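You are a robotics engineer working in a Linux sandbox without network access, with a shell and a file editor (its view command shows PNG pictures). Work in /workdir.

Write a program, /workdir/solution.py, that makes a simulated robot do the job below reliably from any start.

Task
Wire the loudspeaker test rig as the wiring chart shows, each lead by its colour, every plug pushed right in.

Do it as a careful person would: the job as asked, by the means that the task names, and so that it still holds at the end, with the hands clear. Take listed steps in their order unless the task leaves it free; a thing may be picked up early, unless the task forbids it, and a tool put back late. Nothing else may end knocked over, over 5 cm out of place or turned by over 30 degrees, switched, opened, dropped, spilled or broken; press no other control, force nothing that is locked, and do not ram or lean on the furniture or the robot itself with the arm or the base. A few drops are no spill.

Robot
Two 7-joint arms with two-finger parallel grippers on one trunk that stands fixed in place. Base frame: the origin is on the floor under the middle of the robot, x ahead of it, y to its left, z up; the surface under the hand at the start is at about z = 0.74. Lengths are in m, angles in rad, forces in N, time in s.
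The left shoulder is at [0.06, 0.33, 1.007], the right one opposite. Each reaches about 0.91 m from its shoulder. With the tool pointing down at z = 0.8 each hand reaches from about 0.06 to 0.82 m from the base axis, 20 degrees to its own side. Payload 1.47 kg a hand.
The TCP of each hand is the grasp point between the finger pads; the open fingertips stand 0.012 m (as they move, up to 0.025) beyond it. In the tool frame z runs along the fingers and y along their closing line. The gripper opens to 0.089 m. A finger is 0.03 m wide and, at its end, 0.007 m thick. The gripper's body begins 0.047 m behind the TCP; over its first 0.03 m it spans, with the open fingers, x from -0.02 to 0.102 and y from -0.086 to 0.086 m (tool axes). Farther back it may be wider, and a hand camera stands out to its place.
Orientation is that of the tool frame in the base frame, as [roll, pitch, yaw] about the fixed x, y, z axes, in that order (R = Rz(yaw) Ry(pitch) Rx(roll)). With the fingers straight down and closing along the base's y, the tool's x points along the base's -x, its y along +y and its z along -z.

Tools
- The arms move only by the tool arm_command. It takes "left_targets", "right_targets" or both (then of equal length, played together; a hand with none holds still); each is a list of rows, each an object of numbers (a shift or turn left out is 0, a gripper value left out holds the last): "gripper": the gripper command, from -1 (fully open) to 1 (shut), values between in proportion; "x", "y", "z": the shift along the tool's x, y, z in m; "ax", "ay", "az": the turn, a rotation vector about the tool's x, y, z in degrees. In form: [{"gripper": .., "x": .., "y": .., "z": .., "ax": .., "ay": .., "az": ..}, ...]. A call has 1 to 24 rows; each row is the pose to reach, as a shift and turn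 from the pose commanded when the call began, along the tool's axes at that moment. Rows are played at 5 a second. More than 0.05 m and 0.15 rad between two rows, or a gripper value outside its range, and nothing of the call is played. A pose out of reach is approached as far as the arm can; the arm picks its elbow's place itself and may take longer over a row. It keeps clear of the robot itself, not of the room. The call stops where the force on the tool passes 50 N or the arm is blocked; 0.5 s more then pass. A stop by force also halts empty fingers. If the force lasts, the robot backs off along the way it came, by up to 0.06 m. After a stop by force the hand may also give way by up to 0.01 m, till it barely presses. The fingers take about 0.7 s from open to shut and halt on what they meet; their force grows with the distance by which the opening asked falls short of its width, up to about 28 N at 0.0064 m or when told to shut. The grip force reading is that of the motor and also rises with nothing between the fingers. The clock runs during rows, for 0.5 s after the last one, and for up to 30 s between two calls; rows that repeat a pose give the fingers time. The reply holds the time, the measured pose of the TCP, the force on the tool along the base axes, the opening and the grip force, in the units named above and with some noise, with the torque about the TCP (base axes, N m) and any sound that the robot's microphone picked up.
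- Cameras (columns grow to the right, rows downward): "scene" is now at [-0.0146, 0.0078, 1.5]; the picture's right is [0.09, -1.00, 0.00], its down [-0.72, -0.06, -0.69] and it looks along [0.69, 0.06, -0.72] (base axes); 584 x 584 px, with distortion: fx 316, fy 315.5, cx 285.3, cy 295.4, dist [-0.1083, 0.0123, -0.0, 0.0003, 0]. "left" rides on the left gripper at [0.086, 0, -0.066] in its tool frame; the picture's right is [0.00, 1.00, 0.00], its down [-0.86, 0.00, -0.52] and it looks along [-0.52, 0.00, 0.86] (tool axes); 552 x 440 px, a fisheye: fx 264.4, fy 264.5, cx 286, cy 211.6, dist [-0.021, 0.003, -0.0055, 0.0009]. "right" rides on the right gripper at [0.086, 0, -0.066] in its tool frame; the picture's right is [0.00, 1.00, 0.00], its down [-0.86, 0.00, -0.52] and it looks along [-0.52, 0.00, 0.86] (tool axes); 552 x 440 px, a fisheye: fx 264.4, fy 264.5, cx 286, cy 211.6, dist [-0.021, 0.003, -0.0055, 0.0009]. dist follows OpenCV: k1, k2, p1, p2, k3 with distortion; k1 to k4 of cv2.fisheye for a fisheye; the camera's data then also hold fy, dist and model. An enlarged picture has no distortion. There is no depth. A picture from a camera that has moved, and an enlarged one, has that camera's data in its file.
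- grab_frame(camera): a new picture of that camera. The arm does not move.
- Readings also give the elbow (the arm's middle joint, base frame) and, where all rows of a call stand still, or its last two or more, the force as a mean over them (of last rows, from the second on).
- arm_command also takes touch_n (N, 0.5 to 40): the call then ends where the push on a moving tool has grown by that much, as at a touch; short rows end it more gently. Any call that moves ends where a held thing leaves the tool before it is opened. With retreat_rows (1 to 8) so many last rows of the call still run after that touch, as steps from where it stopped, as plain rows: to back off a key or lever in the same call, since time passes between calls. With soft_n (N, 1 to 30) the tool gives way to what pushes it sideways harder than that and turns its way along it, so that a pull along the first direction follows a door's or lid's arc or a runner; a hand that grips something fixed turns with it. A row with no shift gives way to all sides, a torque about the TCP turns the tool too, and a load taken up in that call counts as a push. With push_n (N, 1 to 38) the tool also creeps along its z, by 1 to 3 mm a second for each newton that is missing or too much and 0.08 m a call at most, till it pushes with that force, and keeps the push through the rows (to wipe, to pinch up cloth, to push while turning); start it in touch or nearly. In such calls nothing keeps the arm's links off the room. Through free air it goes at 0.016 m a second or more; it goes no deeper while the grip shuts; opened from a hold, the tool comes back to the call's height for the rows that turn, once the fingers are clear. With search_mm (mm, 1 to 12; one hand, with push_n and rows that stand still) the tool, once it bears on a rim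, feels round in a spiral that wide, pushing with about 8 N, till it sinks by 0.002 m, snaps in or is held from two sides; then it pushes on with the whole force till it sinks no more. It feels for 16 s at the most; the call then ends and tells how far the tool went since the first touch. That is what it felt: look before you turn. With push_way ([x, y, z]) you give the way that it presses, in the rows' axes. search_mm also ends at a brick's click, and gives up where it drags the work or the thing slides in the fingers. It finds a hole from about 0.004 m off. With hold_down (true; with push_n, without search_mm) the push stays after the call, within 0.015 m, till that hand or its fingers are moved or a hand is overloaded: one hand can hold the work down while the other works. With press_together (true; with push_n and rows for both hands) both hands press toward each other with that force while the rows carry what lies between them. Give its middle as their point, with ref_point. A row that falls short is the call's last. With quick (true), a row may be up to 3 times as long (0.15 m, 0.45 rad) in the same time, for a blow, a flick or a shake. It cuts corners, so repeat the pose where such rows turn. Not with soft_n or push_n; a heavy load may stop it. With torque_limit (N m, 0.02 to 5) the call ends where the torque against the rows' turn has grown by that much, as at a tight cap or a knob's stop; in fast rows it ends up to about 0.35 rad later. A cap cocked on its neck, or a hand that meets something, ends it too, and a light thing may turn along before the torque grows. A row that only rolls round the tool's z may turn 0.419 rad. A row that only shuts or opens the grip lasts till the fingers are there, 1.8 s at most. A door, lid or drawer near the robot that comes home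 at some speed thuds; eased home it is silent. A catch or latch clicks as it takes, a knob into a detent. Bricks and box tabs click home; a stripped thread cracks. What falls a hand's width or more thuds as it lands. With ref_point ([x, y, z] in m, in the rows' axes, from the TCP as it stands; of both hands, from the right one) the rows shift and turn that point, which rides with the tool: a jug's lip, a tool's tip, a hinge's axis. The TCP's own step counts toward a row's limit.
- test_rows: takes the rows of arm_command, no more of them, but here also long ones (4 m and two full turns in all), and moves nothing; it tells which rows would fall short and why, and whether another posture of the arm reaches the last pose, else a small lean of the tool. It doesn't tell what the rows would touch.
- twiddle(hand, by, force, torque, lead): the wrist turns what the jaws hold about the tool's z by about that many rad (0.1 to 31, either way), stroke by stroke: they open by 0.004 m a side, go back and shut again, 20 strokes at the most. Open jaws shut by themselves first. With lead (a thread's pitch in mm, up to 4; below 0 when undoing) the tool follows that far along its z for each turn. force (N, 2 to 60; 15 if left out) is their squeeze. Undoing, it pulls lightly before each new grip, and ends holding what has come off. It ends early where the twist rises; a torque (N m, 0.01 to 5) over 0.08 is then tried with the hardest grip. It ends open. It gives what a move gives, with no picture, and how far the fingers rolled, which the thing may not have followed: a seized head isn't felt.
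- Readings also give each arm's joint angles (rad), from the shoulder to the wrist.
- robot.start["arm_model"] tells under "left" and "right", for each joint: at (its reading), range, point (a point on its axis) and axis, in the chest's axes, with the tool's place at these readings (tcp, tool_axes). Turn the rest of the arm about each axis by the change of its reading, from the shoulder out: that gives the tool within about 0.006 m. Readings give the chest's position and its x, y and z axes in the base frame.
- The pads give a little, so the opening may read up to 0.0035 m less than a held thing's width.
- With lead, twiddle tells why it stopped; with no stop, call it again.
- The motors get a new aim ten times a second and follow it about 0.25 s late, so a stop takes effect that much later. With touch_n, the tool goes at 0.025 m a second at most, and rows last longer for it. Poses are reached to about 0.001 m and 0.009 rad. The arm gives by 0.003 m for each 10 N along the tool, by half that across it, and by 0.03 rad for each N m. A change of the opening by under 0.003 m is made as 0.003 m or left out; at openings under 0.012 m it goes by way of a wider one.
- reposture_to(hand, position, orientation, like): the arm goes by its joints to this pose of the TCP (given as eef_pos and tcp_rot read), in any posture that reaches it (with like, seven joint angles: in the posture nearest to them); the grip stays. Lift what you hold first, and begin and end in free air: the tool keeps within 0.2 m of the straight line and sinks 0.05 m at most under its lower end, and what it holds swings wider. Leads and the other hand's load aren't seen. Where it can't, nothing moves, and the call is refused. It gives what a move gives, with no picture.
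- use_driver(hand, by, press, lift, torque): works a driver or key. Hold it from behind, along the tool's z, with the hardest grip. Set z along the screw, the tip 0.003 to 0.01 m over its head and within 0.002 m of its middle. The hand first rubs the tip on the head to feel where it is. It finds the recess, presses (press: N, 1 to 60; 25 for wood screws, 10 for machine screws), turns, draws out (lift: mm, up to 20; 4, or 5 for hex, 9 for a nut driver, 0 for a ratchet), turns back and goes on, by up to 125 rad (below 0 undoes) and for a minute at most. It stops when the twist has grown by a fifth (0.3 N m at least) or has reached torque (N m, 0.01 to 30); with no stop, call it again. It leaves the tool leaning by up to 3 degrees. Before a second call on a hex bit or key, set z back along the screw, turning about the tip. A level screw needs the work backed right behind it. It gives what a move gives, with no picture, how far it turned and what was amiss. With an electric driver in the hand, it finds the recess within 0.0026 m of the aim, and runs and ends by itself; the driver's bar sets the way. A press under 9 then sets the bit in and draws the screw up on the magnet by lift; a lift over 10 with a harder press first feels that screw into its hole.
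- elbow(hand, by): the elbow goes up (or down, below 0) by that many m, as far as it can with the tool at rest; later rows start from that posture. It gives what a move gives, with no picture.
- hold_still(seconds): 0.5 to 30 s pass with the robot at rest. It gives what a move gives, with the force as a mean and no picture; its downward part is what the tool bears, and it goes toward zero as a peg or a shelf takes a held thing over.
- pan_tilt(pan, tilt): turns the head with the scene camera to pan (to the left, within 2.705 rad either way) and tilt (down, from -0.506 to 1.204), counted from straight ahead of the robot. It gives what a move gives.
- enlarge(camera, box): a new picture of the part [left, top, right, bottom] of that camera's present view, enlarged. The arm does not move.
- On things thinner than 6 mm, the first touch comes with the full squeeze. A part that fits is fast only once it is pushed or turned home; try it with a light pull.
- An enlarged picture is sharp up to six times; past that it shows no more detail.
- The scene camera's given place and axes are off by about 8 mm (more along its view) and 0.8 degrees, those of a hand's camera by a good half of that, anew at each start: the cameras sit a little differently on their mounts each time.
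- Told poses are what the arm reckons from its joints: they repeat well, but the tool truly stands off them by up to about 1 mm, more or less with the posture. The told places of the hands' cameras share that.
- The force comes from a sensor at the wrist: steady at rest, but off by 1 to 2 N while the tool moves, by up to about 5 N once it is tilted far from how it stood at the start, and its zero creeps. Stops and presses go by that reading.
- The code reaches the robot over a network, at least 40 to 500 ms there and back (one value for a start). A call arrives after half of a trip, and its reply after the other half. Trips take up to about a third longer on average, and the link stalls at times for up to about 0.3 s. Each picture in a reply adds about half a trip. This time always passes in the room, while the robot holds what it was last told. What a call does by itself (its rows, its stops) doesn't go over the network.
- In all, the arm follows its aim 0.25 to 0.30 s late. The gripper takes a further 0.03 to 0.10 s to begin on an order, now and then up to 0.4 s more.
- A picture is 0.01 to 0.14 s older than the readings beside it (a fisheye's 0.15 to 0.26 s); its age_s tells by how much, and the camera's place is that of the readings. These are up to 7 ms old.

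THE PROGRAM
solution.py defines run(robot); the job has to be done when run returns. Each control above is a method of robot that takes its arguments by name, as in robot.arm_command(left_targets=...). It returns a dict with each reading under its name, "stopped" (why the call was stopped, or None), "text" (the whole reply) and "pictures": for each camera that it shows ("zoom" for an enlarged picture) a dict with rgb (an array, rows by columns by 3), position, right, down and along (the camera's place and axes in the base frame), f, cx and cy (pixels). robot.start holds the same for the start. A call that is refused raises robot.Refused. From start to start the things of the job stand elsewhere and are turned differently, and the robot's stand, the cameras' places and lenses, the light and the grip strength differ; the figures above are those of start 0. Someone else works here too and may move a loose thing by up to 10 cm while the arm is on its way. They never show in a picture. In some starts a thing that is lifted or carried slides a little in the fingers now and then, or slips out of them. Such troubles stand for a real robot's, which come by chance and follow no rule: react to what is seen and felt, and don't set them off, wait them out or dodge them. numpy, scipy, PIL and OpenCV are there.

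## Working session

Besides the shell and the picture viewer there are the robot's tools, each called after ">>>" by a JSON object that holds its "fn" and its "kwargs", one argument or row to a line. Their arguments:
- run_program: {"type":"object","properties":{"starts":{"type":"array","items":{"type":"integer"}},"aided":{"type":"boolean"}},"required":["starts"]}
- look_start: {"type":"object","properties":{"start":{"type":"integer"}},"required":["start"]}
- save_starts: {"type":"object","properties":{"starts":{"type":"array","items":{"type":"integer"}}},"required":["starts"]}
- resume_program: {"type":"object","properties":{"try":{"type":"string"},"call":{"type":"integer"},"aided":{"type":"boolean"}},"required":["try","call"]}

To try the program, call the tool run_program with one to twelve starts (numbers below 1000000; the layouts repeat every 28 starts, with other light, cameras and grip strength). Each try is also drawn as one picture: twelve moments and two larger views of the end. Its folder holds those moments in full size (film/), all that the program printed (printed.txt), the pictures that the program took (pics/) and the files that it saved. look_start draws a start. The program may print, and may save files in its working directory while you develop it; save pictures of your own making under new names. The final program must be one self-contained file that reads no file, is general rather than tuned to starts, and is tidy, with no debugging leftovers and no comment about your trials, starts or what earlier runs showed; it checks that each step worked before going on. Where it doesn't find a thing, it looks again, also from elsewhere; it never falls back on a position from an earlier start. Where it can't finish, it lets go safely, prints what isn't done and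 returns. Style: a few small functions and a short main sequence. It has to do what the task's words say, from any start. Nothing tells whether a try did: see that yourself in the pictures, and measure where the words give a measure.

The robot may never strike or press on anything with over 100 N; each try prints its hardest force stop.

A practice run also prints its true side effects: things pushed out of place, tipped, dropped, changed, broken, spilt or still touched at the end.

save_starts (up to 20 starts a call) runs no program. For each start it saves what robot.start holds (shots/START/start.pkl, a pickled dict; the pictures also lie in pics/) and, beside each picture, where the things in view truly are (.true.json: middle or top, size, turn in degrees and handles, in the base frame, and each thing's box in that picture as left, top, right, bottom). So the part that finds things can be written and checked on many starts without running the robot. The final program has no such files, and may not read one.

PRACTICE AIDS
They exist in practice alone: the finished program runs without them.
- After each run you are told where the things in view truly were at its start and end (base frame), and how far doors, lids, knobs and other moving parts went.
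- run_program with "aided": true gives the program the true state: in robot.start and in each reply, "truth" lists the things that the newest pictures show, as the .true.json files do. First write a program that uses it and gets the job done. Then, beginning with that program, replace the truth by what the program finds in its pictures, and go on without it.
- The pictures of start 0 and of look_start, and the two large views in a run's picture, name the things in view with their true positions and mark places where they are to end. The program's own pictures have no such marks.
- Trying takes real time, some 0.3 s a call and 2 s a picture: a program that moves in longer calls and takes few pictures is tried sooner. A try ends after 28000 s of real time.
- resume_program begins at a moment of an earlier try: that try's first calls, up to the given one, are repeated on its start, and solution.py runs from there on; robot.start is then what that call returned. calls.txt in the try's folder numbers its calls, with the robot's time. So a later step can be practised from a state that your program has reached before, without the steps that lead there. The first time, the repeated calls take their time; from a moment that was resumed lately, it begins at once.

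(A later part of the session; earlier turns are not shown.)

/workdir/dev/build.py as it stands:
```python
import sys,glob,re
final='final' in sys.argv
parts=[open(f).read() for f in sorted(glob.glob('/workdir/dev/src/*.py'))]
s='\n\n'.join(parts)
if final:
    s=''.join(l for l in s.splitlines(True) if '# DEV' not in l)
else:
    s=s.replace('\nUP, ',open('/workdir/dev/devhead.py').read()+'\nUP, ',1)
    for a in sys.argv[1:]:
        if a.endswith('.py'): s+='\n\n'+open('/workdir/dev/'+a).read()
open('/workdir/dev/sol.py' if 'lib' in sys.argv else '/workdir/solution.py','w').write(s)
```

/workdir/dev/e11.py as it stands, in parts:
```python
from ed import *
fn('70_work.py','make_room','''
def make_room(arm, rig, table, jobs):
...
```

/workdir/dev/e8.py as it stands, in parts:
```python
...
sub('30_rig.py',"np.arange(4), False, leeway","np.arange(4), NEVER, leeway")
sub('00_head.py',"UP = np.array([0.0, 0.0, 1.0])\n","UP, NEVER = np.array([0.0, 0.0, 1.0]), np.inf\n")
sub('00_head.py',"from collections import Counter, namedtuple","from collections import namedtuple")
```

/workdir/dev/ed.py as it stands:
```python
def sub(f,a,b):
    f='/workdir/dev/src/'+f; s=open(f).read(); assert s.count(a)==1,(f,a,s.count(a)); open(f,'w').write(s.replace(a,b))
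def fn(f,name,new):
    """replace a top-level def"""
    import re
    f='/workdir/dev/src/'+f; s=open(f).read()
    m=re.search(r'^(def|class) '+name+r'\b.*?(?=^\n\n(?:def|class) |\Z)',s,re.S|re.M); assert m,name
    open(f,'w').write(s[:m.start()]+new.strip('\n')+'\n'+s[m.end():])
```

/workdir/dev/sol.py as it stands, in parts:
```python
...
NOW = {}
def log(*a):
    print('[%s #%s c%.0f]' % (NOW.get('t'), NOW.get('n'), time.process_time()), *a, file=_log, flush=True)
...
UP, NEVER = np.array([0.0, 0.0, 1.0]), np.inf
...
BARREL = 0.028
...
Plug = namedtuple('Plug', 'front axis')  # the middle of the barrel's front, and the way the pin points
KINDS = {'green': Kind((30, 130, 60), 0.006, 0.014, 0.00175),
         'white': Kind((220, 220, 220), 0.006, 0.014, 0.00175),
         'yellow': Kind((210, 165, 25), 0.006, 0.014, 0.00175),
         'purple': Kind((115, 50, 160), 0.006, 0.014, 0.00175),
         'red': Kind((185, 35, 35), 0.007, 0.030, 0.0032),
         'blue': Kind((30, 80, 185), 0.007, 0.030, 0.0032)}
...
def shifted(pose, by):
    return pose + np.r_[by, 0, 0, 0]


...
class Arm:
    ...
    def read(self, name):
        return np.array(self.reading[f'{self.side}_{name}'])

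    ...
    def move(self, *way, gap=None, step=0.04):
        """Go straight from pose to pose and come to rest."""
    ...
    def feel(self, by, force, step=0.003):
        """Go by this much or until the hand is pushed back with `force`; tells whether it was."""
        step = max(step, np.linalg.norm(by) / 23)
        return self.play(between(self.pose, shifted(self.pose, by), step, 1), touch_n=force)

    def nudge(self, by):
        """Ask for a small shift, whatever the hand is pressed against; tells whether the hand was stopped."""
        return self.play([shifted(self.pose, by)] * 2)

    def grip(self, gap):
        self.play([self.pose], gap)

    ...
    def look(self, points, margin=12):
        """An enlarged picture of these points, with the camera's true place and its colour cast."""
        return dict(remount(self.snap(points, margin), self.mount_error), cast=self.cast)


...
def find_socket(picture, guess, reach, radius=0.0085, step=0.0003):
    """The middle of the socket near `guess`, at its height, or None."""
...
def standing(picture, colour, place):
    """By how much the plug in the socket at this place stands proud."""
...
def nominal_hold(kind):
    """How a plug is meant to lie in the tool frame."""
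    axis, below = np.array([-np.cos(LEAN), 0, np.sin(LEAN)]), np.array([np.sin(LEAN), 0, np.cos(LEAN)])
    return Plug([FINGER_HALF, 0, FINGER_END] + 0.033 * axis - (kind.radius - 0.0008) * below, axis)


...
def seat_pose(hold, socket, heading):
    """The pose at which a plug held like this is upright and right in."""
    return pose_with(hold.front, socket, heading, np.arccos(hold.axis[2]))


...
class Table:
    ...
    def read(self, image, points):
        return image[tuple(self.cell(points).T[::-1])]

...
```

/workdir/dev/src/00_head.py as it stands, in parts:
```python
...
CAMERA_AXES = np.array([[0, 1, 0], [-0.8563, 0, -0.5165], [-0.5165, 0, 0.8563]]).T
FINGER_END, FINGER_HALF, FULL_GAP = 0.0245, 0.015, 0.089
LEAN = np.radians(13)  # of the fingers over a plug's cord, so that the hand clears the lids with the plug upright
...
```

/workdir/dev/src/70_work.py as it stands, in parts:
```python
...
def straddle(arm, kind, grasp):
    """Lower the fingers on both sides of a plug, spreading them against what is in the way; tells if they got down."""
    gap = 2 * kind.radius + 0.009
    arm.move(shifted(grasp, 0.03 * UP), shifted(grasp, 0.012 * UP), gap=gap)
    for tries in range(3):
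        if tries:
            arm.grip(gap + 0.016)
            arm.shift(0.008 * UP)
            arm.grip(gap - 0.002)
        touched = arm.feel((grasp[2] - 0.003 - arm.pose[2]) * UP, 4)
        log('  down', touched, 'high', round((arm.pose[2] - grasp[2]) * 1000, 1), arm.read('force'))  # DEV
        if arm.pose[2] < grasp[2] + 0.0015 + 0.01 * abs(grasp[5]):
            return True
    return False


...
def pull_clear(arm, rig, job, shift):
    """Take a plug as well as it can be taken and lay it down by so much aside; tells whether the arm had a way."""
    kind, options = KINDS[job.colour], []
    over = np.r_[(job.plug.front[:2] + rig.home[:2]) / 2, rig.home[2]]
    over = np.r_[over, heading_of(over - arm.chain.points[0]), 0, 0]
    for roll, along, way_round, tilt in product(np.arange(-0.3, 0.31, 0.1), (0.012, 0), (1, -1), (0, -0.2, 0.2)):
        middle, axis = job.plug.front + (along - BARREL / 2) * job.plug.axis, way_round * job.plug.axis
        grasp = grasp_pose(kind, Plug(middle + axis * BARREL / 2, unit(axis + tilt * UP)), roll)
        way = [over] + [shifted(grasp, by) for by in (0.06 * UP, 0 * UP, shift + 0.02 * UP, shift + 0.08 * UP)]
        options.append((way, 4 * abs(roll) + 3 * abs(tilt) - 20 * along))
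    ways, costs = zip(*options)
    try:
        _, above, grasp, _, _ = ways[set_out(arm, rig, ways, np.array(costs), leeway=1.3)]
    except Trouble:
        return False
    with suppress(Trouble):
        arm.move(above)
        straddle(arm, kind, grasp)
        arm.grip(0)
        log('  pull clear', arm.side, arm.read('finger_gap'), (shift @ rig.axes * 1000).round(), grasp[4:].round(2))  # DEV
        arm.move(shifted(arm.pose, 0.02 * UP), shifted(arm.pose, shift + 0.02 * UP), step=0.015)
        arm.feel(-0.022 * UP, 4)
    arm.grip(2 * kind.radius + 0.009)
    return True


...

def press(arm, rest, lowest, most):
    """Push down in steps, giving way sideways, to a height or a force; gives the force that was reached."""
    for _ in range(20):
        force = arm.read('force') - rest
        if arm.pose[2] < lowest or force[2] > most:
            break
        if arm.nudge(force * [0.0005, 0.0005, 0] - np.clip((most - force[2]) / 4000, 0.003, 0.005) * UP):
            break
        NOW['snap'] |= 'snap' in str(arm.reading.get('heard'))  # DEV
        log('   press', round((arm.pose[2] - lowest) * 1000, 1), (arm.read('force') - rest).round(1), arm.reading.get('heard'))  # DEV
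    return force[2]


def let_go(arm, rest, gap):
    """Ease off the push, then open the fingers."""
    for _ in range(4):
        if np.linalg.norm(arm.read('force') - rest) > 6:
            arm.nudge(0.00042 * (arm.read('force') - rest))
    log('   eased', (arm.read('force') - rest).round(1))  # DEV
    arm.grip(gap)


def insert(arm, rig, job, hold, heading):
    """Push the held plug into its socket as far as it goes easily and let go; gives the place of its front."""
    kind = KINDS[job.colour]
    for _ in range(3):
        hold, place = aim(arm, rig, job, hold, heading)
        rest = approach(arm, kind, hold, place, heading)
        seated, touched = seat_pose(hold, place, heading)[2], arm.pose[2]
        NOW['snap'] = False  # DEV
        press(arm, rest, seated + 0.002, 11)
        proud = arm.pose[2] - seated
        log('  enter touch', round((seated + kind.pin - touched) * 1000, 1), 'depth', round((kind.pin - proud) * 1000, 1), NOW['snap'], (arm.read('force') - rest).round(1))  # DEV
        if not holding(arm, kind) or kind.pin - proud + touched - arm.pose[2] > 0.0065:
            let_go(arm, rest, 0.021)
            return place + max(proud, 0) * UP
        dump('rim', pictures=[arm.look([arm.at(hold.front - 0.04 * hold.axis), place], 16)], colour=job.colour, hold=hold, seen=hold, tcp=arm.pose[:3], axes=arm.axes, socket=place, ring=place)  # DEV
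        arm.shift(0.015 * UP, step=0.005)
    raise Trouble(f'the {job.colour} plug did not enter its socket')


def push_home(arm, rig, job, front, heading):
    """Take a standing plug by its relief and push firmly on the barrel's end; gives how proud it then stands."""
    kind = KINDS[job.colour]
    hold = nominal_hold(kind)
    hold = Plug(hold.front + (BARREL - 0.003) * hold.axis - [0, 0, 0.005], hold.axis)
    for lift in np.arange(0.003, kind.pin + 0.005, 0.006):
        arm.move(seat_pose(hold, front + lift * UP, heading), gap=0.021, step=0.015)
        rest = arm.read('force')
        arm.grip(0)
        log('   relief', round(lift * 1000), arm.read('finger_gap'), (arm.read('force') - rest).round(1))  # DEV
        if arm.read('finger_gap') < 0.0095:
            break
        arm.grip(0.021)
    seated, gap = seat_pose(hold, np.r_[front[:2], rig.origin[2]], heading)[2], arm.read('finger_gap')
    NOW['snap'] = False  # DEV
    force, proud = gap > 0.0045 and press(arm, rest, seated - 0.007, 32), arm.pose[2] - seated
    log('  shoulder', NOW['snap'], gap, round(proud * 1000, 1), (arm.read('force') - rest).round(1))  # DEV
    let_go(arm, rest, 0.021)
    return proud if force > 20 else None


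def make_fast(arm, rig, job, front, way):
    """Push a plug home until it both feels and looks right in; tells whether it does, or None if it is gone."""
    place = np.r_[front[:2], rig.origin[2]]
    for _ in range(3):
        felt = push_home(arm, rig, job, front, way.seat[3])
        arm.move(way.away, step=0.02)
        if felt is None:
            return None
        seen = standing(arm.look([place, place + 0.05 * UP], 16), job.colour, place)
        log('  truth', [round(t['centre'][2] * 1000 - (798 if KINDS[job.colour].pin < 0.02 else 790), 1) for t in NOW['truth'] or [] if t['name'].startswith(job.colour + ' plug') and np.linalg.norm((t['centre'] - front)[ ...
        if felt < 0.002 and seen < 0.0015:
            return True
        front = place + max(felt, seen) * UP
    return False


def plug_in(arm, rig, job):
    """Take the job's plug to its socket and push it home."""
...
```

```bash
cd /workdir/dev; cat > e12.py <<'EOF'
from ed import *
fn('70_work.py','push_home','''
def push_home(arm, rig, job, front, heading):
    """Take a standing plug by its relief and push firmly on the barrel's end; gives how proud it then stands."""
    kind = KINDS[job.colour]
    hold = nominal_hold(kind)
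    hold = Plug(hold.front + (BARREL - 0.003) * hold.axis - [0, 0, 0.0065], hold.axis)
    for lift in np.arange(0.003, kind.pin + 0.005, 0.006):
        pose = seat_pose(hold, front + lift * UP, heading)
        arm.move(pose, gap=0.021, step=0.015)
        if np.linalg.norm((arm.pose - pose)[:3]) > 0.001:
            arm.move(pose)
        rest = arm.read('force')
        arm.grip(0)
        log('   relief', round(lift * 1000), arm.read('finger_gap'), (arm.read('force') - rest).round(1))  # DEV
        if arm.read('finger_gap') < 0.0095:
            break
        arm.grip(0.021)
    seated, gap = seat_pose(hold, np.r_[front[:2], rig.origin[2]], heading)[2], arm.read('finger_gap')
    NOW['snap'] = False  # DEV
    force, proud = gap > 0.0045 and press(arm, rest, seated - 0.007, 32), arm.pose[2] - seated
    log('  shoulder', NOW['snap'], gap, round(proud * 1000, 1), (arm.read('force') - rest).round(1))  # DEV
    let_go(arm, rest, 0.021)
    return proud if force > 20 else None
''')
fn('70_work.py','make_fast','''
def make_fast(arm, rig, job, front, way):
    """Push a plug home until it both feels and looks right in; tells whether it does, or None if it is gone."""
    place = np.r_[front[:2], rig.origin[2]]
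    for _ in range(4):
        felt = push_home(arm, rig, job, front, way.seat[3])
        arm.move(way.away, step=0.02)
        picture = arm.look([place, place + 0.05 * UP], 16)
        if felt is None and find_socket(picture, place, 0.002, 0.0075, 0.0002) is not None:
            return None
        seen = standing(picture, job.colour, place)
        log('  truth', [round(t['centre'][2] * 1000 - (798 if KINDS[job.colour].pin < 0.02 else 790), 1) for t in NOW['truth'] or [] if t['name'].startswith(job.colour + ' plug') and np.linalg.norm((t['centre'] - front)[:2]) < 0.015])  # DEV
        if felt is not None and felt < 0.002 and seen < 0.0015:
            return True
        front = place + max(felt or 0, seen) * UP
    return False
''')
sub('70_work.py',"""    arm.move(shifted(grasp, 0.03 * UP), shifted(grasp, 0.012 * UP), gap=gap)
""","""    arm.grip(gap)
    arm.move(shifted(grasp, 0.03 * UP), shifted(grasp, 0.012 * UP), step=0.02)
""")
sub('70_work.py',"""        arm.move(shifted(arm.pose, 0.02 * UP), shifted(arm.pose, shift + 0.02 * UP), step=0.015)
        arm.feel(-0.022 * UP, 4)
""","""        if arm.read('finger_gap') > 0.008:
            arm.move(shifted(arm.pose, 0.02 * UP), shifted(arm.pose, shift + 0.02 * UP), step=0.015)
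            arm.feel(-0.022 * UP, 4)
""")
EOF
python3 e12.py; python3 build.py lib; python3 build.py; python3 t18.py 4 '020*'; cat t18.py; python3 sum.py '020_start6*' | cut -c1-220;  python3 sum.py '020_start74' | cut -c1-220
```

```text
from t4 import *
import sys,re,glob
ims=[]
for r in sorted(sum([glob.glob('../runs/'+a) for a in sys.argv[2:]],[])):
    F=files(r.split('/')[-1]+'/d*end.pkl')
    if not F: continue
    p=load(F[0])['pictures'][0]; L=open(r+'/log.txt').read()
    st=re.search(r'STATE \S+ \[.*?\] \[.*?\] (\[.*?\]) (\S+)',L); rig=Rig(eval(st[1]),float(st[2]))
    u=project(p,rig.at([0.125,-0.01,0.045])); im=cv2.getRectSubPix(np.uint8(255*(p['rgb']/255)**0.75),(380,250),tuple(u))
    order=' '.join(c[0]+s for c,s in re.findall(r'>> (\w+) .*?socket (\d+)',L) if int(s)<7)
    cv2.putText(im,r.split('start')[1]+': '+order,(5,242),0,.6,(255,0,0),2); ims.append(im)
cam.save('../view/a.png',mont(ims,int(sys.argv[1])))
== 020_start61

#26 white [-23 131] s0 tow [-120 40 0]>[237 139] L0.7 h-178 d3 H-30 | a0.72 l13.6 r0.94 e0.3/8.1F SHT-2.1/39.3 S0.0/0.51 T0.0
#67 white [236 142] s2 tow [0 0 100] L0.68 h24 d3 H-15 | a0.68 l14.0 r0.81 e2.8/13.4T SHF-2.1/38.2 S-1.0/0.5 T0.0
#110 green [105 109] s1 tow [-160 80 140]>[270 141] L0.69 h-178 d1 H-30 | a0.79 l13.6 r0.88 e2.0/9.1F SHT-1.4/33.6 S-1.2/0.73 T0.0
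#152 green [239 122] s5 tow [0 0 100] L0.57 h8 d2 H-15 | a0.77 l14.0 r0.97 e3.9/12.9T SHF-1.3/33.6 S-1.2/0.72 T0.0
#197 yellow [433 207] s9>[168 149] L0.69 h0 d-1 H15 | a0.78 l12.2 r0.87 e2.6/8.9F R9 SHT-1.1/35.4 S-0.4/0.65 T0.0
#250 yellow [163 189] s3 tow [0 0 100] L0.68 h123 d14 H-15 | a0.81 l7.5 r0.91 e1.5/8.0F SHT-1.4/34.2 S-0.8/0.68 T0.0
#292 red [83 176] s8 tow [78 124 200]>[403 204] L0.68 h175 d0 H0 | a0.86 l12.2 r0.9 e1.3/19.1F SHT-0.8/33.3 S-0.4/0.73 T0.0
#341 red [429 193] s11 tow [0 0 100] L0.68 h55 d2 H15 | a0.78 l13.2 r0.9 e4.3/18.6F SHT-0.7/32.2 S1.0/0.61 T0.0
#395 blue [45 237] s7>[436 227] L0.68 h180 d0 H0 | a0.85 l12.7 r0.7 e4.0/28.6T SHF-0.7/33.6 S-0.4/0.73 T0.0
#444 blue [410 215] s10 tow [0 0 50] L0.57 h100 d0 H15 | a0.79 l12.3 r0.87 e4.3/18.4F SHT-1.0/34.2 S0.2/0.6 T0.0
#498 purple [23 265] s4>[345 210] L0.65 h180 d0 H-15 | a0.78 l13.9 r0.87 e2.2/13.3T SHF-1.5/37.7 S0.0/0.69 T
#541 purple [340 216] s6 tow [0 0 100] L0.52 h74 d-3 H0 | a0.79 l13.3 r0.97 e3.9/9.7F SHT-1.3/33.9 S-0.6/0.78 T #582 END [0, 1, 2, 3, 4, 5, 6, 7, 8, 9, 10, 11]
== 020_start68
 #3(near 2.1 dq 0.0)
#27 white [23 121] s0 tow [-80 80 140]>[237 139] L0.6 h-178 d4 H-30 | a0.73 l12.3 r0.96 e3.1/13.7T SHF-0.5/36.1 S-0.2/0.43 T0.0
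#68 white [249 155] s2 tow [0 0 100] L0.8 h45 d12 H-15 | a0.71 l12.5 r0.95 e1.1/8.1F SHT-0.5/38.3 S-0.2/0.68 T0.0
#111 green [105 113] s1 tow [-80 140 140]>[273 135] L0.63 h-179 d-1 H-15 | a0.76 l12.0 r0.96 e2.9/13.8T SHF-0.6/38.3 S0.8/0.48 T0.0
#154 green [287 153] s5 tow [0 0 100] L0.63 h44 d4 H-15 | a0.7 l15.9 r0.96 e4.2/11.7F R9 SHT-0.7/33.4 S-0.8/0.58 T0.0
#205 yellow [21 207] s3 tow [-80 0 80]>[312 206] L0.71 h-180 d-1 H-15 | a0.76 l12.4 r0.97 e1.6/8.5F SHT-0.6/34.3 S-1.0/0.53 T0.0
#246 yellow [302 209] s9 tow [0 0 100] L0.67 h75 d0 H15 DOWN3.8 DOWN3.4 | a0.76 l13.1 r0.93 e4.4/14.9T R9 SHF-0.8/33.4 S-0.8/0.71 T0.0
#309 blue [-23 257] s7>[379 242] L0.7 h178 d0 H0 | a0.86 l11.3 r0.49 e6.0/18.8F SHT-0.3/36.4 S1.0/0.54 T0.0
#360 blue [382 239] s10 tow [0 0 100] L0.66 h103 d-1 H15 | a0.78 l11.2 r0.9 e3.7/19.1F R9 SHT-0.8/34.1 S0.6/0.57 T0.0
#421 red [105 165] s8 tow [40 140 200]>[387 225] L0.67 h-179 d-1 H15 | a0.84 l11.5 r0.71 e4.9/18.8F SHT-0.6/34.1 S0.0/0.78 T0.0
#471 red [418 200] s11 roll009 tow [0 0 50] L0.65 h112 d-1 H15 DOWN1.3 | a0.79 l11.3 r0.84 e8.1/19.1F R9 SHT-0.6/33.5 S-1.2/0.47 T0.0
#532 purple [139 254] s4>[358 198] L0.64 h-171 d0 H-15 | a0.76 l12.0 r0.91 e3.2/12.9T SHF-0.4/34.3 S0.0/0.51 T
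#574 purple [377 201] s6 tow [0 0 100] L0.53 h59 d-1 H0 | a0.81 l12.0 r0.97 e2.6/8.5F SHT-0.2/33.2 S-0.8/0.45 T #614 END [0, 1, 2, 3, 4, 5, 6, 7, 8, 9, 10, 11]
== 020_start74

#27 green [27 117] s1 tow [-80 140 0]>[280 122] L0.63 h179 d0 H15 | a0.79 l12.3 r0.93 e2.3/11.3F SHT-0.6/41.6 S2.0/0.76 T3.0 SHF-0.1/35.3 S0.8/0.63 T1.0
#80 green [322 106] s5 REV tow [0 0 100] L0.58 h17 d8 H195 | a0.7 l11.1 r0.93 e4.5/13.4F SHT-0.1/34.3 S-1.6/0.7 T0.0
#121 white [23 147] s0 tow [-120 80 0]>[238 137] L0.7 h180 d2 H15 | a0.75 l12.5 r0.96 e4.2/12.8F SHT-0.4/35.3 S-0.6/0.63 T0.0
#160 white [277 137] s2 L0.7 h32 d4 H15 | a0.66 l16.4 r0.88 e4.7/12.0F SHT-0.1/32.2 S-1.2/0.54 T0.0
#200 red [43 179] s8>[445 177] L0.66 h180 d0 H15 | a0.85 l12.3 r0.83 e5.9/20.4F SHT-0.1/38.2 S0.0/0.58 T0.0
#246 red [481 193] s11 roll-009 tow [0 0 100] L0.71 h40 d0 H30 DOWN2.1 | a0.77 l12.0 r0.93 e4.1/21.5F SHT0.1/32.7 S-1.0/0.73 T0.0
#292 yellow [-3 207] s3>[344 176] L0.65 h181 d-1 H15 | a0.78 l12.7 r0.93 e3.2/12.0F SHT-0.2/32.2 S-0.2/0.8 T0.0
#330 yellow [379 191] s9 roll009 tow [0 0 100] L0.7 h48 d-1 H15 DOWN1.8 | a0.78 l12.3 r0.93 e3.9/10.1F SHT-0.1/35.4 S-0.8/0.67 T0.0
#373 blue [43 239] s7 tow [-40 0 0]>[405 237] L0.61 h180 d-1 H15 | a0.85 l11.8 r0.86 e3.2/30.3T SHF-0.1/36.8 S-0.2/0.59 T0.0
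#418 blue [444 245] s10 tow [0 0 100] L0.64 h80 d-2 H15 | a0.78 l12.2 r0.88 e5.2/28.8F SHT0.2/35.4 S-0.2/0.71 T0.0
#466 purple [21 267] s4 tow [-160 0 140]>[192 267] L0.57 h180 d0 H15 | a0.78 l11.9 r0.95 e3.7/10.1F SHT0.4/32.7 S-0.4/0.61 T
#504 purple [190 270] s6 tow [0 0 100] L0.65 h108 d0 H15 | a0.8 l12.4 r0.97 e4.5/11.8F SHT-0.3/37.6 S-0.6/0.68 T #541 END [0, 1, 2, 3, 4, 5, 6, 7, 8, 9, 10, 11]
```

View /workdir/view/a.png

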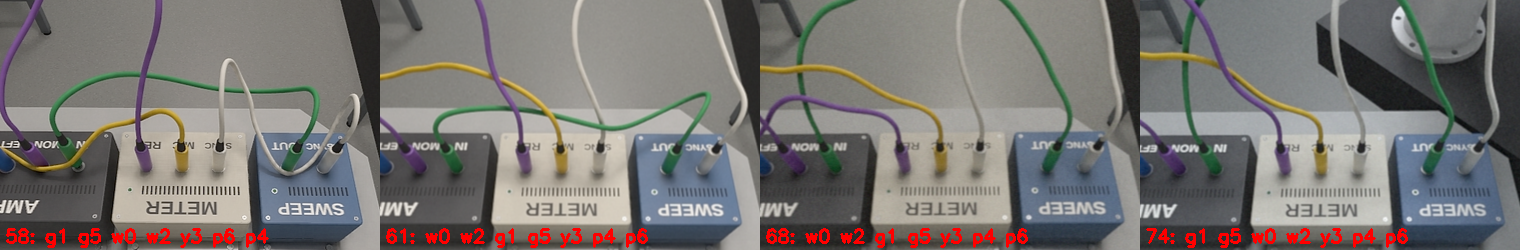

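```bash
cd /workdir/runs; grep -E "^\[\S+ #(5[0-9]|6[0-9]|7[0-9]) " 020_start74/log.txt | grep -v "move\|plan\|found" | cut -c1-120; grep -h "eased" 020_start{74,56}/log.txt | awk '{print $NF}' | tr -d ']' | sort -n | head -12 | tr '\n' ' '
```

```text
[125.1 #52 c35]    relief 3 0.0072 [0.2 0.  0. ]
[126.5 #53 c35]    press 11.5 [-0.4  0.3 11.2] None
[127.8 #54 c35]    press 9.6 [-1.2  0.4 19. ] snap
[129.2 #55 c35]    press 9.4 [ 0.2  0.  28.2] None
[130.6 #56 c35]    press 6.7 [-0.1 -0.1 31. ] None
[131.9 #57 c35]    press 6.4 [-0.2  0.3 41.6] None
[131.9 #57 c35]   shoulder True 0.0072 -0.6 [-0.2  0.3 41.6]
[133.3 #58 c35]    eased [ 0.8 -0.4 -5.4]
[136.8 #61 c35]   standing green 2.0 0.76
[136.8 #61 c35]   truth [3.0]
[140.9 #63 c35]    relief 3 0.0072 [-0.1  0.   0. ]
[142.3 #64 c35]    press 10.9 [-0.8  0.2 10.8] None
[143.7 #65 c35]    press 9.7 [-0.5  1.6 25.5] None
[145.0 #66 c35]    press 7.9 [-2.5 -0.3 30.1] None
[146.4 #67 c35]    press 6.9 [-0.5 -0.3 35.3] None
[146.4 #67 c35]   shoulder False 0.0072 -0.1 [-0.5 -0.3 35.3]
[149.1 #69 c35]    eased [0.1 0.2 0. ]
[152.2 #72 c35]   standing green 0.8 0.63
[152.2 #72 c35]   truth [1.0]
[160.2 #78 c46]   jobs [(13.2, 'g', 322, 5, 0.0, ''), (14.2, 'g', 322, 5, 0.0, ''), (14.8, 'g', 322, 5, 0.0, 'R'), (15.2
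-5.4 -3.7 -3.6 -3.4 -3.4 -2.4 -0.9 -0.8 -0.3 -0.2   
```

```bash
cd /workdir/dev; cat > e13.py <<'EOF'
from ed import *
fn('70_work.py','press','''
def press(arm, rest, lowest, most):
    """Push down in steps, giving way sideways, and ease off; gives the height and the force that were reached."""
    asked = arm.pose[:3]
    for _ in range(20):
        force = arm.read('force') - rest
        if arm.pose[2] < lowest or force[2] > most:
            break
        step = force * [0.0005, 0.0005, 0] - np.clip((most - force[2]) / 4000, 0.003, 0.005) * UP
        asked = asked + step
        if arm.nudge(step):
            asked = arm.pose[:3]
            break
        NOW['snap'] |= 'snap' in str(arm.reading.get('heard'))  # DEV
        log('   press', round((arm.pose[2] - lowest) * 1000, 1), (arm.read('force') - rest).round(1), arm.reading.get('heard'))  # DEV
    NOW['force'] = force.round(1)  # DEV
    height = arm.pose[2]
    log('   lead', ((arm.pose[:3] - asked) * 1000).round(1))  # DEV
    arm.nudge(0.9 * (arm.pose[:3] - asked))
    log('   eased', (arm.read('force') - rest).round(1))  # DEV
    for _ in range(3):
        if np.linalg.norm(arm.read('force') - rest) > 7:
            arm.nudge(0.0003 * (arm.read('force') - rest))
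            log('   eased', (arm.read('force') - rest).round(1))  # DEV
    return height, force[2]
''')
s=open('src/70_work.py').read()
a=s.index('def let_go'); b=s.index('def insert'); s=s[:a]+s[b:]; open('src/70_work.py','w').write(s)
sub('70_work.py',"""        press(arm, rest, seated + 0.002, 11)
        proud = arm.pose[2] - seated
""","""        reached, _ = press(arm, rest, seated + 0.002, 11)
        proud = reached - seated
""")
sub('70_work.py',"round((kind.pin - proud) * 1000, 1), NOW['snap'], (arm.read('force') - rest).round(1))","round((kind.pin - proud) * 1000, 1), NOW['snap'], NOW['force'])")
sub('70_work.py',"""touched - arm.pose[2] > 0.0065:
            let_go(arm, rest, 0.021)
""","""touched - reached > 0.0065:
            arm.grip(CLEAR_GAP)
""")
sub('70_work.py',"""    force, proud = gap > 0.0045 and press(arm, rest, seated - 0.007, 32), arm.pose[2] - seated
    log('  shoulder', NOW['snap'], gap, round(proud * 1000, 1), (arm.read('force') - rest).round(1))  # DEV
    let_go(arm, rest, 0.021)
    return proud if force > 20 else None
""","""    reached, force = press(arm, rest, seated - 0.007, 32) if gap > 0.0045 else (seated, 0)
    log('  shoulder', NOW['snap'], gap, round((reached - seated) * 1000, 1), NOW['force'] * bool(force))  # DEV
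    arm.grip(CLEAR_GAP)
    return reached - seated if force > 20 else None
""")
sub('70_work.py',"gap=0.021, step","gap=CLEAR_GAP, step")
sub('70_work.py',"arm.grip(0.021)","arm.grip(CLEAR_GAP)")
sub('00_head.py',"FINGER_END, FINGER_HALF, FULL_GAP = 0.0245, 0.015, 0.089","FINGER_END, FINGER_HALF, FULL_GAP, CLEAR_GAP = 0.0245, 0.015, 0.089, 0.021")
EOF
python3 e13.py; python3 build.py lib; python3 build.py; cp -r src old/v21; python3 -c "import sol"
```

```text
(no output)
```

>>> {"fn": "run_program", "kwargs": {
  "starts": [78,79,77,84,76,65],
  "aided": true
}}

```text
start 78: the program ran to its end; ended at 1050 s after 611 calls; force stops 0; side effects: none; picture: runs/022_start78/film.png
truly, at the start (base frame, m): green lead middle [0.562, 0.065, 0.743]; green plug middle [0.373, 0.036, 0.748], turned -74.0 degrees; green plug middle [0.755, 0.064, 0.746], turned 87.0 degrees; white lead middle [0.46, 0.092, 0.743]; white plug middle [0.268, 0.085, 0.746], turned -87.0 degrees; white plug middle [0.653, 0.099, 0.746], turned 94.0 degrees; red lead middle [0.58, 0.151, 0.743]; red plug middle [0.378, 0.148, 0.747], turned -92.0 degrees; red plug middle [0.78, 0.154, 0.747], turned 93.0 degrees; yellow lead middle [0.489, 0.174, 0.743]; yellow plug middle [0.296, 0.174, 0.746], turned 103.0 degrees; yellow plug middle [0.682, 0.174, 0.746], turned 97.0 degrees; blue lead middle [0.547, 0.205, 0.743]; blue plug middle [0.346, 0.205, 0.747], turned -94.0 degrees; blue plug middle [0.748, 0.205, 0.747], turned 93.0 degrees; purple lead middle [0.52, 0.235, 0.743]
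truly, at the end (base frame, m): green lead middle [0.452, -0.022, 0.834]; green plug middle [0.33, -0.033, 0.798], turned -169.0 degrees; green plug middle [0.528, -0.033, 0.798], turned 110.0 degrees; white lead middle [0.357, -0.08, 0.872]; white plug middle [0.296, -0.033, 0.798], turned -126.0 degrees; white plug middle [0.395, -0.033, 0.798], turned 84.0 degrees; red lead middle [0.702, -0.061, 0.892]; red plug middle [0.63, -0.033, 0.79], turned -90.0 degrees; red plug middle [0.763, -0.033, 0.79], turned 91.0 degrees; yellow lead middle [0.564, -0.059, 0.862]; yellow plug middle [0.429, -0.033, 0.798], turned -104.0 degrees; yellow plug middle [0.695, -0.033, 0.798], turned 125.0 degrees; blue lead middle [0.673, -0.059, 0.891]; blue plug middle [0.596, -0.033, 0.79], turned -100.0 degrees; blue plug middle [0.729, -0.033, 0.79], turned 120.0 degrees; purple lead middle [0.543, -0.07, 0.857]
All plugs are in.

start 79: the program ran to its end; ended at 836 s after 576 calls; force stops 0; side effects: none; picture: runs/022_start79/film.png
truly, at the start (base frame, m): green lead middle [0.529, 0.151, 0.746]; green plug middle [0.34, 0.186, 0.746], turned -97.0 degrees; green plug middle [0.721, 0.144, 0.746], turned 92.0 degrees; white lead middle [0.618, 0.148, 0.744]; white plug middle [0.43, 0.159, 0.746], turned 70.0 degrees; white plug middle [0.807, 0.178, 0.746], turned -84.0 degrees; red lead middle [0.597, 0.248, 0.743]; red plug middle [0.396, 0.235, 0.747], turned -89.0 degrees; red plug middle [0.797, 0.261, 0.747], turned 96.0 degrees; yellow lead middle [0.523, 0.275, 0.743]; yellow plug middle [0.33, 0.275, 0.746], turned 102.0 degrees; yellow plug middle [0.716, 0.275, 0.746], turned 96.0 degrees; blue lead middle [0.547, 0.305,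 0.743]; blue plug middle [0.346, 0.305, 0.747], turned -94.0 degrees; blue plug middle [0.748, 0.305, 0.747], turned 93.0 degrees; purple lead middle [0.523, 0.335, 0.743]
truly, at the end (base frame, m): green lead middle [0.417, 0.023, 0.846]; green plug middle [0.33, 0.067, 0.798], turned 176.0 degrees; green plug middle [0.528, 0.067, 0.798], turned 64.0 degrees; white lead middle [0.351, 0.028, 0.886]; white plug middle [0.296, 0.067, 0.798], turned -102.0 degrees; white plug middle [0.395, 0.067, 0.798], turned 99.0 degrees; red lead middle [0.698, 0.024, 0.877]; red plug middle [0.63, 0.067, 0.79], turned -92.0 degrees; red plug middle [0.763, 0.067, 0.79], turned 77.0 degrees; yellow lead middle [0.563, 0.044, 0.858]; yellow plug middle [0.429, 0.067, 0.798], turned -101.0 degrees; yellow plug middle [0.695, 0.067, 0.798], turned 109.0 degrees; blue lead middle [0.673, 0.037, 0.889]; blue plug middle [0.596, 0.067, 0.79], turned -89.0 degrees; blue plug middle [0.729, 0.067, 0.79], turned 112.0 degrees; purple lead middle [0.524, 0.031, 0.887]
All plugs are in.

start 77: the program ran to its end; ended at 881 s after 596 calls; force stops 0; side effects: none; picture: runs/022_start77/film.png
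truly, at the start (base frame, m): green lead middle [0.486, 0.072, 0.743]; green plug middle [0.294, 0.084, 0.746], turned -96.0 degrees; green plug middle [0.679, 0.063, 0.746], turned 89.0 degrees; white lead middle [0.52, 0.111, 0.743]; white plug middle [0.327, 0.113, 0.746], turned -93.0 degrees; white plug middle [0.713, 0.11, 0.746], turned 92.0 degrees; red lead middle [0.556, 0.143, 0.743]; red plug middle [0.355, 0.144, 0.747], turned -93.0 degrees; red plug middle [0.757, 0.143, 0.747], turned 92.0 degrees; yellow lead middle [0.523, 0.175, 0.743]; yellow plug middle [0.33, 0.175, 0.746], turned 102.0 degrees; yellow plug middle [0.716, 0.175, 0.746], turned 96.0 degrees; blue lead middle [0.578, 0.207, 0.743]; blue plug middle [0.377, 0.209, 0.747], turned -94.0 degrees; blue plug middle [0.779, 0.207, 0.747], turned 92.0 degrees; purple lead middle [0.524, 0.251, 0.743]
truly, at the end (base frame, m): green lead middle [0.42, -0.062, 0.88]; green plug middle [0.33, -0.033, 0.798], turned 175.0 degrees; green plug middle [0.528, -0.033, 0.798], turned 92.0 degrees; white lead middle [0.357, -0.069, 0.885]; white plug middle [0.296, -0.033, 0.798], turned -122.0 degrees; white plug middle [0.395, -0.033, 0.798], turned 146.0 degrees; red lead middle [0.713, -0.049, 0.827]; red plug middle [0.63, -0.033, 0.79], turned -76.0 degrees; red plug middle [0.763, -0.033, 0.79], turned 49.0 degrees; yellow lead middle [0.566, -0.051, 0.863]; yellow plug middle [0.429, -0.033, 0.798], turned -102.0 degrees; yellow plug middle [0.695, -0.033, 0.798], turned 129.0 degrees; blue lead middle [0.692, -0.057, 0.878]; blue plug middle [0.596, -0.033, 0.79], turned -91.0 degrees; blue plug middle [0.729, -0.033, 0.79], turned 109.0 degrees; purple lead middle [0.527, -0.054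, 0.895]
All plugs are in.

start 84: the program ran to its end; ended at 862 s after 575 calls; force stops 0; side effects: none; picture: runs/022_start84/film.png
truly, at the start (base frame, m): green lead middle [0.629, -0.167, 0.743]; green plug middle [0.494, -0.029, 0.746], turned -138.0 degrees; green plug middle [0.765, -0.304, 0.746], turned 47.0 degrees; white lead middle [0.643, -0.131, 0.743]; white plug middle [0.509, 0.008, 0.746], turned -139.0 degrees; white plug middle [0.778, -0.27, 0.746], turned 46.0 degrees; red lead middle [0.666, -0.108, 0.743]; red plug middle [0.524, 0.035, 0.747], turned -138.0 degrees; red plug middle [0.808, -0.25, 0.747], turned 47.0 degrees; yellow lead middle [0.67, -0.07, 0.743]; yellow plug middle [0.534, 0.067, 0.746], turned 57.0 degrees; yellow plug middle [0.807, -0.206, 0.746], turned 50.0 degrees; blue lead middle [0.758, -0.092, 0.743]; blue plug middle [0.609, 0.043, 0.747], turned -135.0 degrees; blue plug middle [0.908, -0.226, 0.747], turned 50.0 degrees; purple lead middle [0.687, 0.034, 0.743]
truly, at the end (base frame, m): green lead middle [0.437, -0.189, 0.858]; green plug middle [0.387, -0.08, 0.798], turned -83.0 degrees; green plug middle [0.526, -0.22, 0.798], turned -84.0 degrees; white lead middle [0.42, -0.117, 0.82]; white plug middle [0.363, -0.056, 0.798], turned -80.0 degrees; white plug middle [0.433, -0.126, 0.798], turned -66.0 degrees; red lead middle [0.629, -0.38, 0.854]; red plug middle [0.599, -0.292, 0.79], turned 44.0 degrees; red plug middle [0.693, -0.386, 0.79], turned -36.0 degrees; yellow lead middle [0.549, -0.255, 0.817]; yellow plug middle [0.457, -0.15, 0.798], turned -106.0 degrees; yellow plug middle [0.645, -0.338, 0.798], turned 118.0 degrees; blue lead middle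 [0.655, -0.344, 0.841]; blue plug middle [0.575, -0.268, 0.79], turned -106.0 degrees; blue plug middle [0.669, -0.362, 0.79], turned -141.0 degrees; purple lead middle [0.519, -0.232, 0.896]
All plugs are in.

start 76: the program ran to its end; ended at 809 s after 570 calls; force stops 0; side effects: none; picture: runs/022_start76/film.png
truly, at the start (base frame, m): green lead middle [0.605, 0.221, 0.743]; green plug middle [0.416, 0.184, 0.748], turned -78.0 degrees; green plug middle [0.796, 0.252, 0.746], turned 98.0 degrees; white lead middle [0.513, 0.248, 0.743]; white plug middle [0.32, 0.242, 0.746], turned -89.0 degrees; white plug middle [0.706, 0.255, 0.746], turned 92.0 degrees; red lead middle [0.547, 0.292, 0.743]; red plug middle [0.346, 0.293, 0.747], turned -93.0 degrees; red plug middle [0.748, 0.291, 0.747], turned 92.0 degrees; yellow lead middle [0.523, 0.325, 0.743]; yellow plug middle [0.33, 0.325, 0.746], turned 102.0 degrees; yellow plug middle [0.716, 0.325, 0.746], turned 96.0 degrees; blue lead middle [0.547, 0.355, 0.743]; blue plug middle [0.346, 0.355, 0.747], turned -94.0 degrees; blue plug middle [0.748, 0.355, 0.747], turned 93.0 degrees; purple lead middle [0.536, 0.39, 0.743]
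truly, at the end (base frame, m): green lead middle [0.434, 0.098, 0.888]; green plug middle [0.528, 0.117, 0.798], turned -81.0 degrees; green plug middle [0.33, 0.117, 0.798], turned 79.0 degrees; white lead middle [0.35, 0.07, 0.874]; white plug middle [0.296, 0.117, 0.798], turned -127.0 degrees; white plug middle [0.395, 0.117, 0.798], turned 97.0 degrees; red lead middle [0.696, 0.079, 0.884]; red plug middle [0.63, 0.117, 0.79], turned -92.0 degrees; red plug middle [0.763, 0.117, 0.79], turned 72.0 degrees; yellow lead middle [0.565, 0.096, 0.866]; yellow plug middle [0.429, 0.117, 0.798], turned -106.0 degrees; yellow plug middle [0.695, 0.117, 0.798], turned 146.0 degrees; blue lead middle [0.676, 0.089, 0.89]; blue plug middle [0.596, 0.117, 0.79], turned -91.0 degrees; blue plug middle [0.729, 0.117, 0.79], turned 117.0 degrees; purple lead middle [0.532, 0.072, 0.858]
All plugs are in.

start 65: the program ran to its end; ended at 928 s after 637 calls; force stops 0; side effects: none; picture: runs/022_start65/film.png
truly, at the start (base frame, m): green lead middle [0.636, 0.23, 0.744]; green plug middle [0.451, 0.275, 0.746], turned -106.0 degrees; green plug middle [0.828, 0.219, 0.746], turned 89.0 degrees; white lead middle [0.534, 0.234, 0.743]; white plug middle [0.342, 0.223, 0.746], turned -98.0 degrees; white plug middle [0.727, 0.249, 0.746], turned 95.0 degrees; red lead middle [0.631, 0.279, 0.743]; red plug middle [0.431, 0.293, 0.747], turned -96.0 degrees; red plug middle [0.832, 0.266, 0.747], turned 88.0 degrees; yellow lead middle [0.573, 0.325, 0.743]; yellow plug middle [0.38, 0.325, 0.746], turned 102.0 degrees; yellow plug middle [0.766, 0.325, 0.746], turned 95.0 degrees; blue lead middle [0.597, 0.355, 0.743]; blue plug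 middle [0.396, 0.355, 0.747], turned -94.0 degrees; blue plug middle [0.798, 0.355, 0.747], turned 93.0 degrees; purple lead middle [0.573, 0.385, 0.743]
truly, at the end (base frame, m): green lead middle [0.472, 0.088, 0.882]; green plug middle [0.38, 0.117, 0.798], turned -147.0 degrees; green plug middle [0.578, 0.117, 0.798], turned 84.0 degrees; white lead middle [0.405, 0.082, 0.887]; white plug middle [0.346, 0.117, 0.798], turned -106.0 degrees; white plug middle [0.445, 0.117, 0.798], turned 131.0 degrees; red lead middle [0.726, 0.099, 0.823]; red plug middle [0.68, 0.117, 0.79], turned -76.0 degrees; red plug middle [0.813, 0.117, 0.79], turned 58.0 degrees; yellow lead middle [0.611, 0.103, 0.858]; yellow plug middle [0.479, 0.117, 0.798], turned -101.0 degrees; yellow plug middle [0.745, 0.117, 0.798], turned 93.0 degrees; blue lead middle [0.724, 0.086, 0.889]; blue plug middle [0.646, 0.117, 0.79], turned -94.0 degrees; blue plug middle [0.779, 0.117, 0.79], turned 117.0 degrees; purple lead middle [0.603, 0.113, 0.846]
Not done: no plug is right in at socket 4.
```

```bash
cd /workdir/dev; cat > odd.sh <<'EOF'
python3 /workdir/dev/sum.py "$1" | awk '/^==/ || /TROUBLE|NOTE|near|stopped|DOWN[3-9]|T-?[1-9]\.0( |$)|\|.*\||SH.*SH|L0\.[34]|a0\.[56][0-4]?( |$)/' | cut -c1-${2:-330}
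EOF
sh odd.sh '022*'; grep -h "eased" ../runs/022*/log.txt | awk '{print $NF}' | tr -d ']' | sort -n | awk '{a[NR]=$1} END{print a[1],a[2],a[3],a[int(NR/2)],a[NR-2],a[NR-1],a[NR],NR}'; grep -h "standing" ../runs/022*/log.txt | awk '{print $(NF-1)}' | sort -n | tr '\n' ' '; echo; grep -h "shoulder" ../runs/022*/log.txt | awk '{print $7}' | sort -n | tr '\n' ' '
```

```text
== 022_start65
#193 yellow [21 207] s3 tow [-80 0 0]>[327 195] L0.73 h-180 d-1 H-15 | a0.78 l13.2 r0.88 e1.9/13.3T SHF2.2/33.1 S0.2/0.77 T0.0 SHF3.3/32.8 S0.4/0.68 T0.0 SHF4.8/32.2 S0.2/0.7 T0.0 SHF4.1/32.9 S0.0/0.77 T0.0 #259 TROUBLE the yellow plug is not right in its socket
#263 yellow [311 193] s9 tow [0 0 100] L0.66 h46 d-2 H15 DOWN3.0 DOWN3.4 DOWN2.1 #279 NOTE something lay in the way beside the yellow plug 0.0182 #280 TROUBLE something lay in the way beside the yellow plug pull clear left 0.0122 [-15. 15. 0.] [-0
== 022_start76
#524 green [224 142] s5 tow [0 0 100] L0.61 h70 d1 H0 #531(near 1.6 dq 0.01) | a0.77 l12.6 r0.96 e2.2/9.0F SHT-0.4/37.9 S0.0/0.68 T0.0 #564 END [0, 1, 2, 3, 4, 5, 6, 7, 8, 9, 10, 11]
== 022_start77
#245 yellow [304 220] s9 tow [0 0 100] L0.71 h72 d0 H15 DOWN3.3 | a0.77 l13.1 r0.91 e1.1/8.9F SHT-1.0/34.9 S0.2/0.76 T0.0
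#348 red [322 232] s11 tow [0 0 100] L0.71 h113 d0 H15 | a0.76 l12.2 r0.87 e2.0/16.9F #391 {'stopped': 'stopped in row 2 (left hand): the arm was blocked; the commanded pose is now the me SHT-0.7/29.6 S0.2/0.69 T0.0
== 022_start78
#166 yellow [276 219] s9 tow [0 0 100] L0.71 h80 d0 H15 DOWN1.8 DOWN1.5 | a0.73 l12.4 r0.9 #189 {'stopped': 'stopped in row 2 (left hand): the held thing left the tool; the commanded pose is n e0.8/10.8F SHT-1.7/33.4 S-0.8/0.75 T0.0
#495 green [147 106] s1 tow [0 0 100] L0.66 h170 d0 H-30 | a0.76 l13.4 r0.96 e2.9/13.5T SHF-1.4/34.9 S-1.0/0.7 T0.0 #537 TROUBLE no plug lay within reach pull clear left 0.0136 [-75. 15. 0.] [-0
#553 red [399 189] s11 roll009 tow [0 0 50] L0.63 h112 d7 H15 | a0.77 l12.9 r0.85 e3.3/17.8F #597 {'stopped': 'stopped in row 2 (left hand): the arm was blocked; the commanded pose is now the me SHT-1.7/31.7 S0.0/0.74 T0.0 #603 END [0, 1, 2, 3, 4, 5, 6, 7, 8, 9, 10, 11]
== 022_start79
== 022_start84
#391 blue [99 245] s7 tow [-160 0 80]>[312 254] L0.64 h183 d0 H30 | a0.81 l12.2 r0.68 e1.4/19.8F SHT0.5/35.2 #431(near 1.1 dq 0.02) S0.0/0.74 T0.0
-0.1 -0.1  3.6 7.3 7.3 7.9 155
-1.6 -1.0 -1.0 -1.0 -0.8 -0.8 -0.8 -0.8 -0.8 -0.8 -0.6 -0.6 -0.6 -0.4 -0.4 -0.4 -0.4 -0.4 -0.4 -0.4 -0.4 -0.4 -0.4 -0.4 -0.4 -0.4 -0.2 -0.2 -0.2 -0.2 -0.2 -0.2 -0.2 -0.2 -0.2 -0.2 -0.2 -0.2 -0.2 0.0 0.0 0.0 0.0 0.0 0.0 0.0 0.0 0.0 0.0 0.0 0.0 0.0 0.0 0.0 0.0 0.0 0.0 0.0 0.2 0.2 0.2 0.2 0.2 0.2 0.2 0.2 0.2 0.2 0.2 0.2 0.4 0.4 0.4 0.6 0.6 
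-2.4 -2.0 -2.0 -1.9 -1.8 -1.7 -1.7 -1.7 -1.6 -1.6 -1.5 -1.5 -1.4 -1.4 -1.1 -1.0 -1.0 -1.0 -1.0 -0.9 -0.9 -0.9 -0.8 -0.8 -0.8 -0.8 -0.8 -0.8 -0.7 -0.7 -0.7 -0.7 -0.7 -0.7 -0.7 -0.7 -0.7 -0.6 -0.6 -0.6 -0.6 -0.6 -0.6 -0.6 -0.6 -0.6 -0.5 -0.5 -0.5 -0.5 -0.5 -0.5 -0.5 -0.4 -0.4 -0.4 -0.4 -0.4 -0.4 -0.3 -0.1 -0.0 0.1 0.1 0.1 0.2 0.3 0.5 0.5 2.0 2.0 2.2 3.3 4.1 4.8 
```

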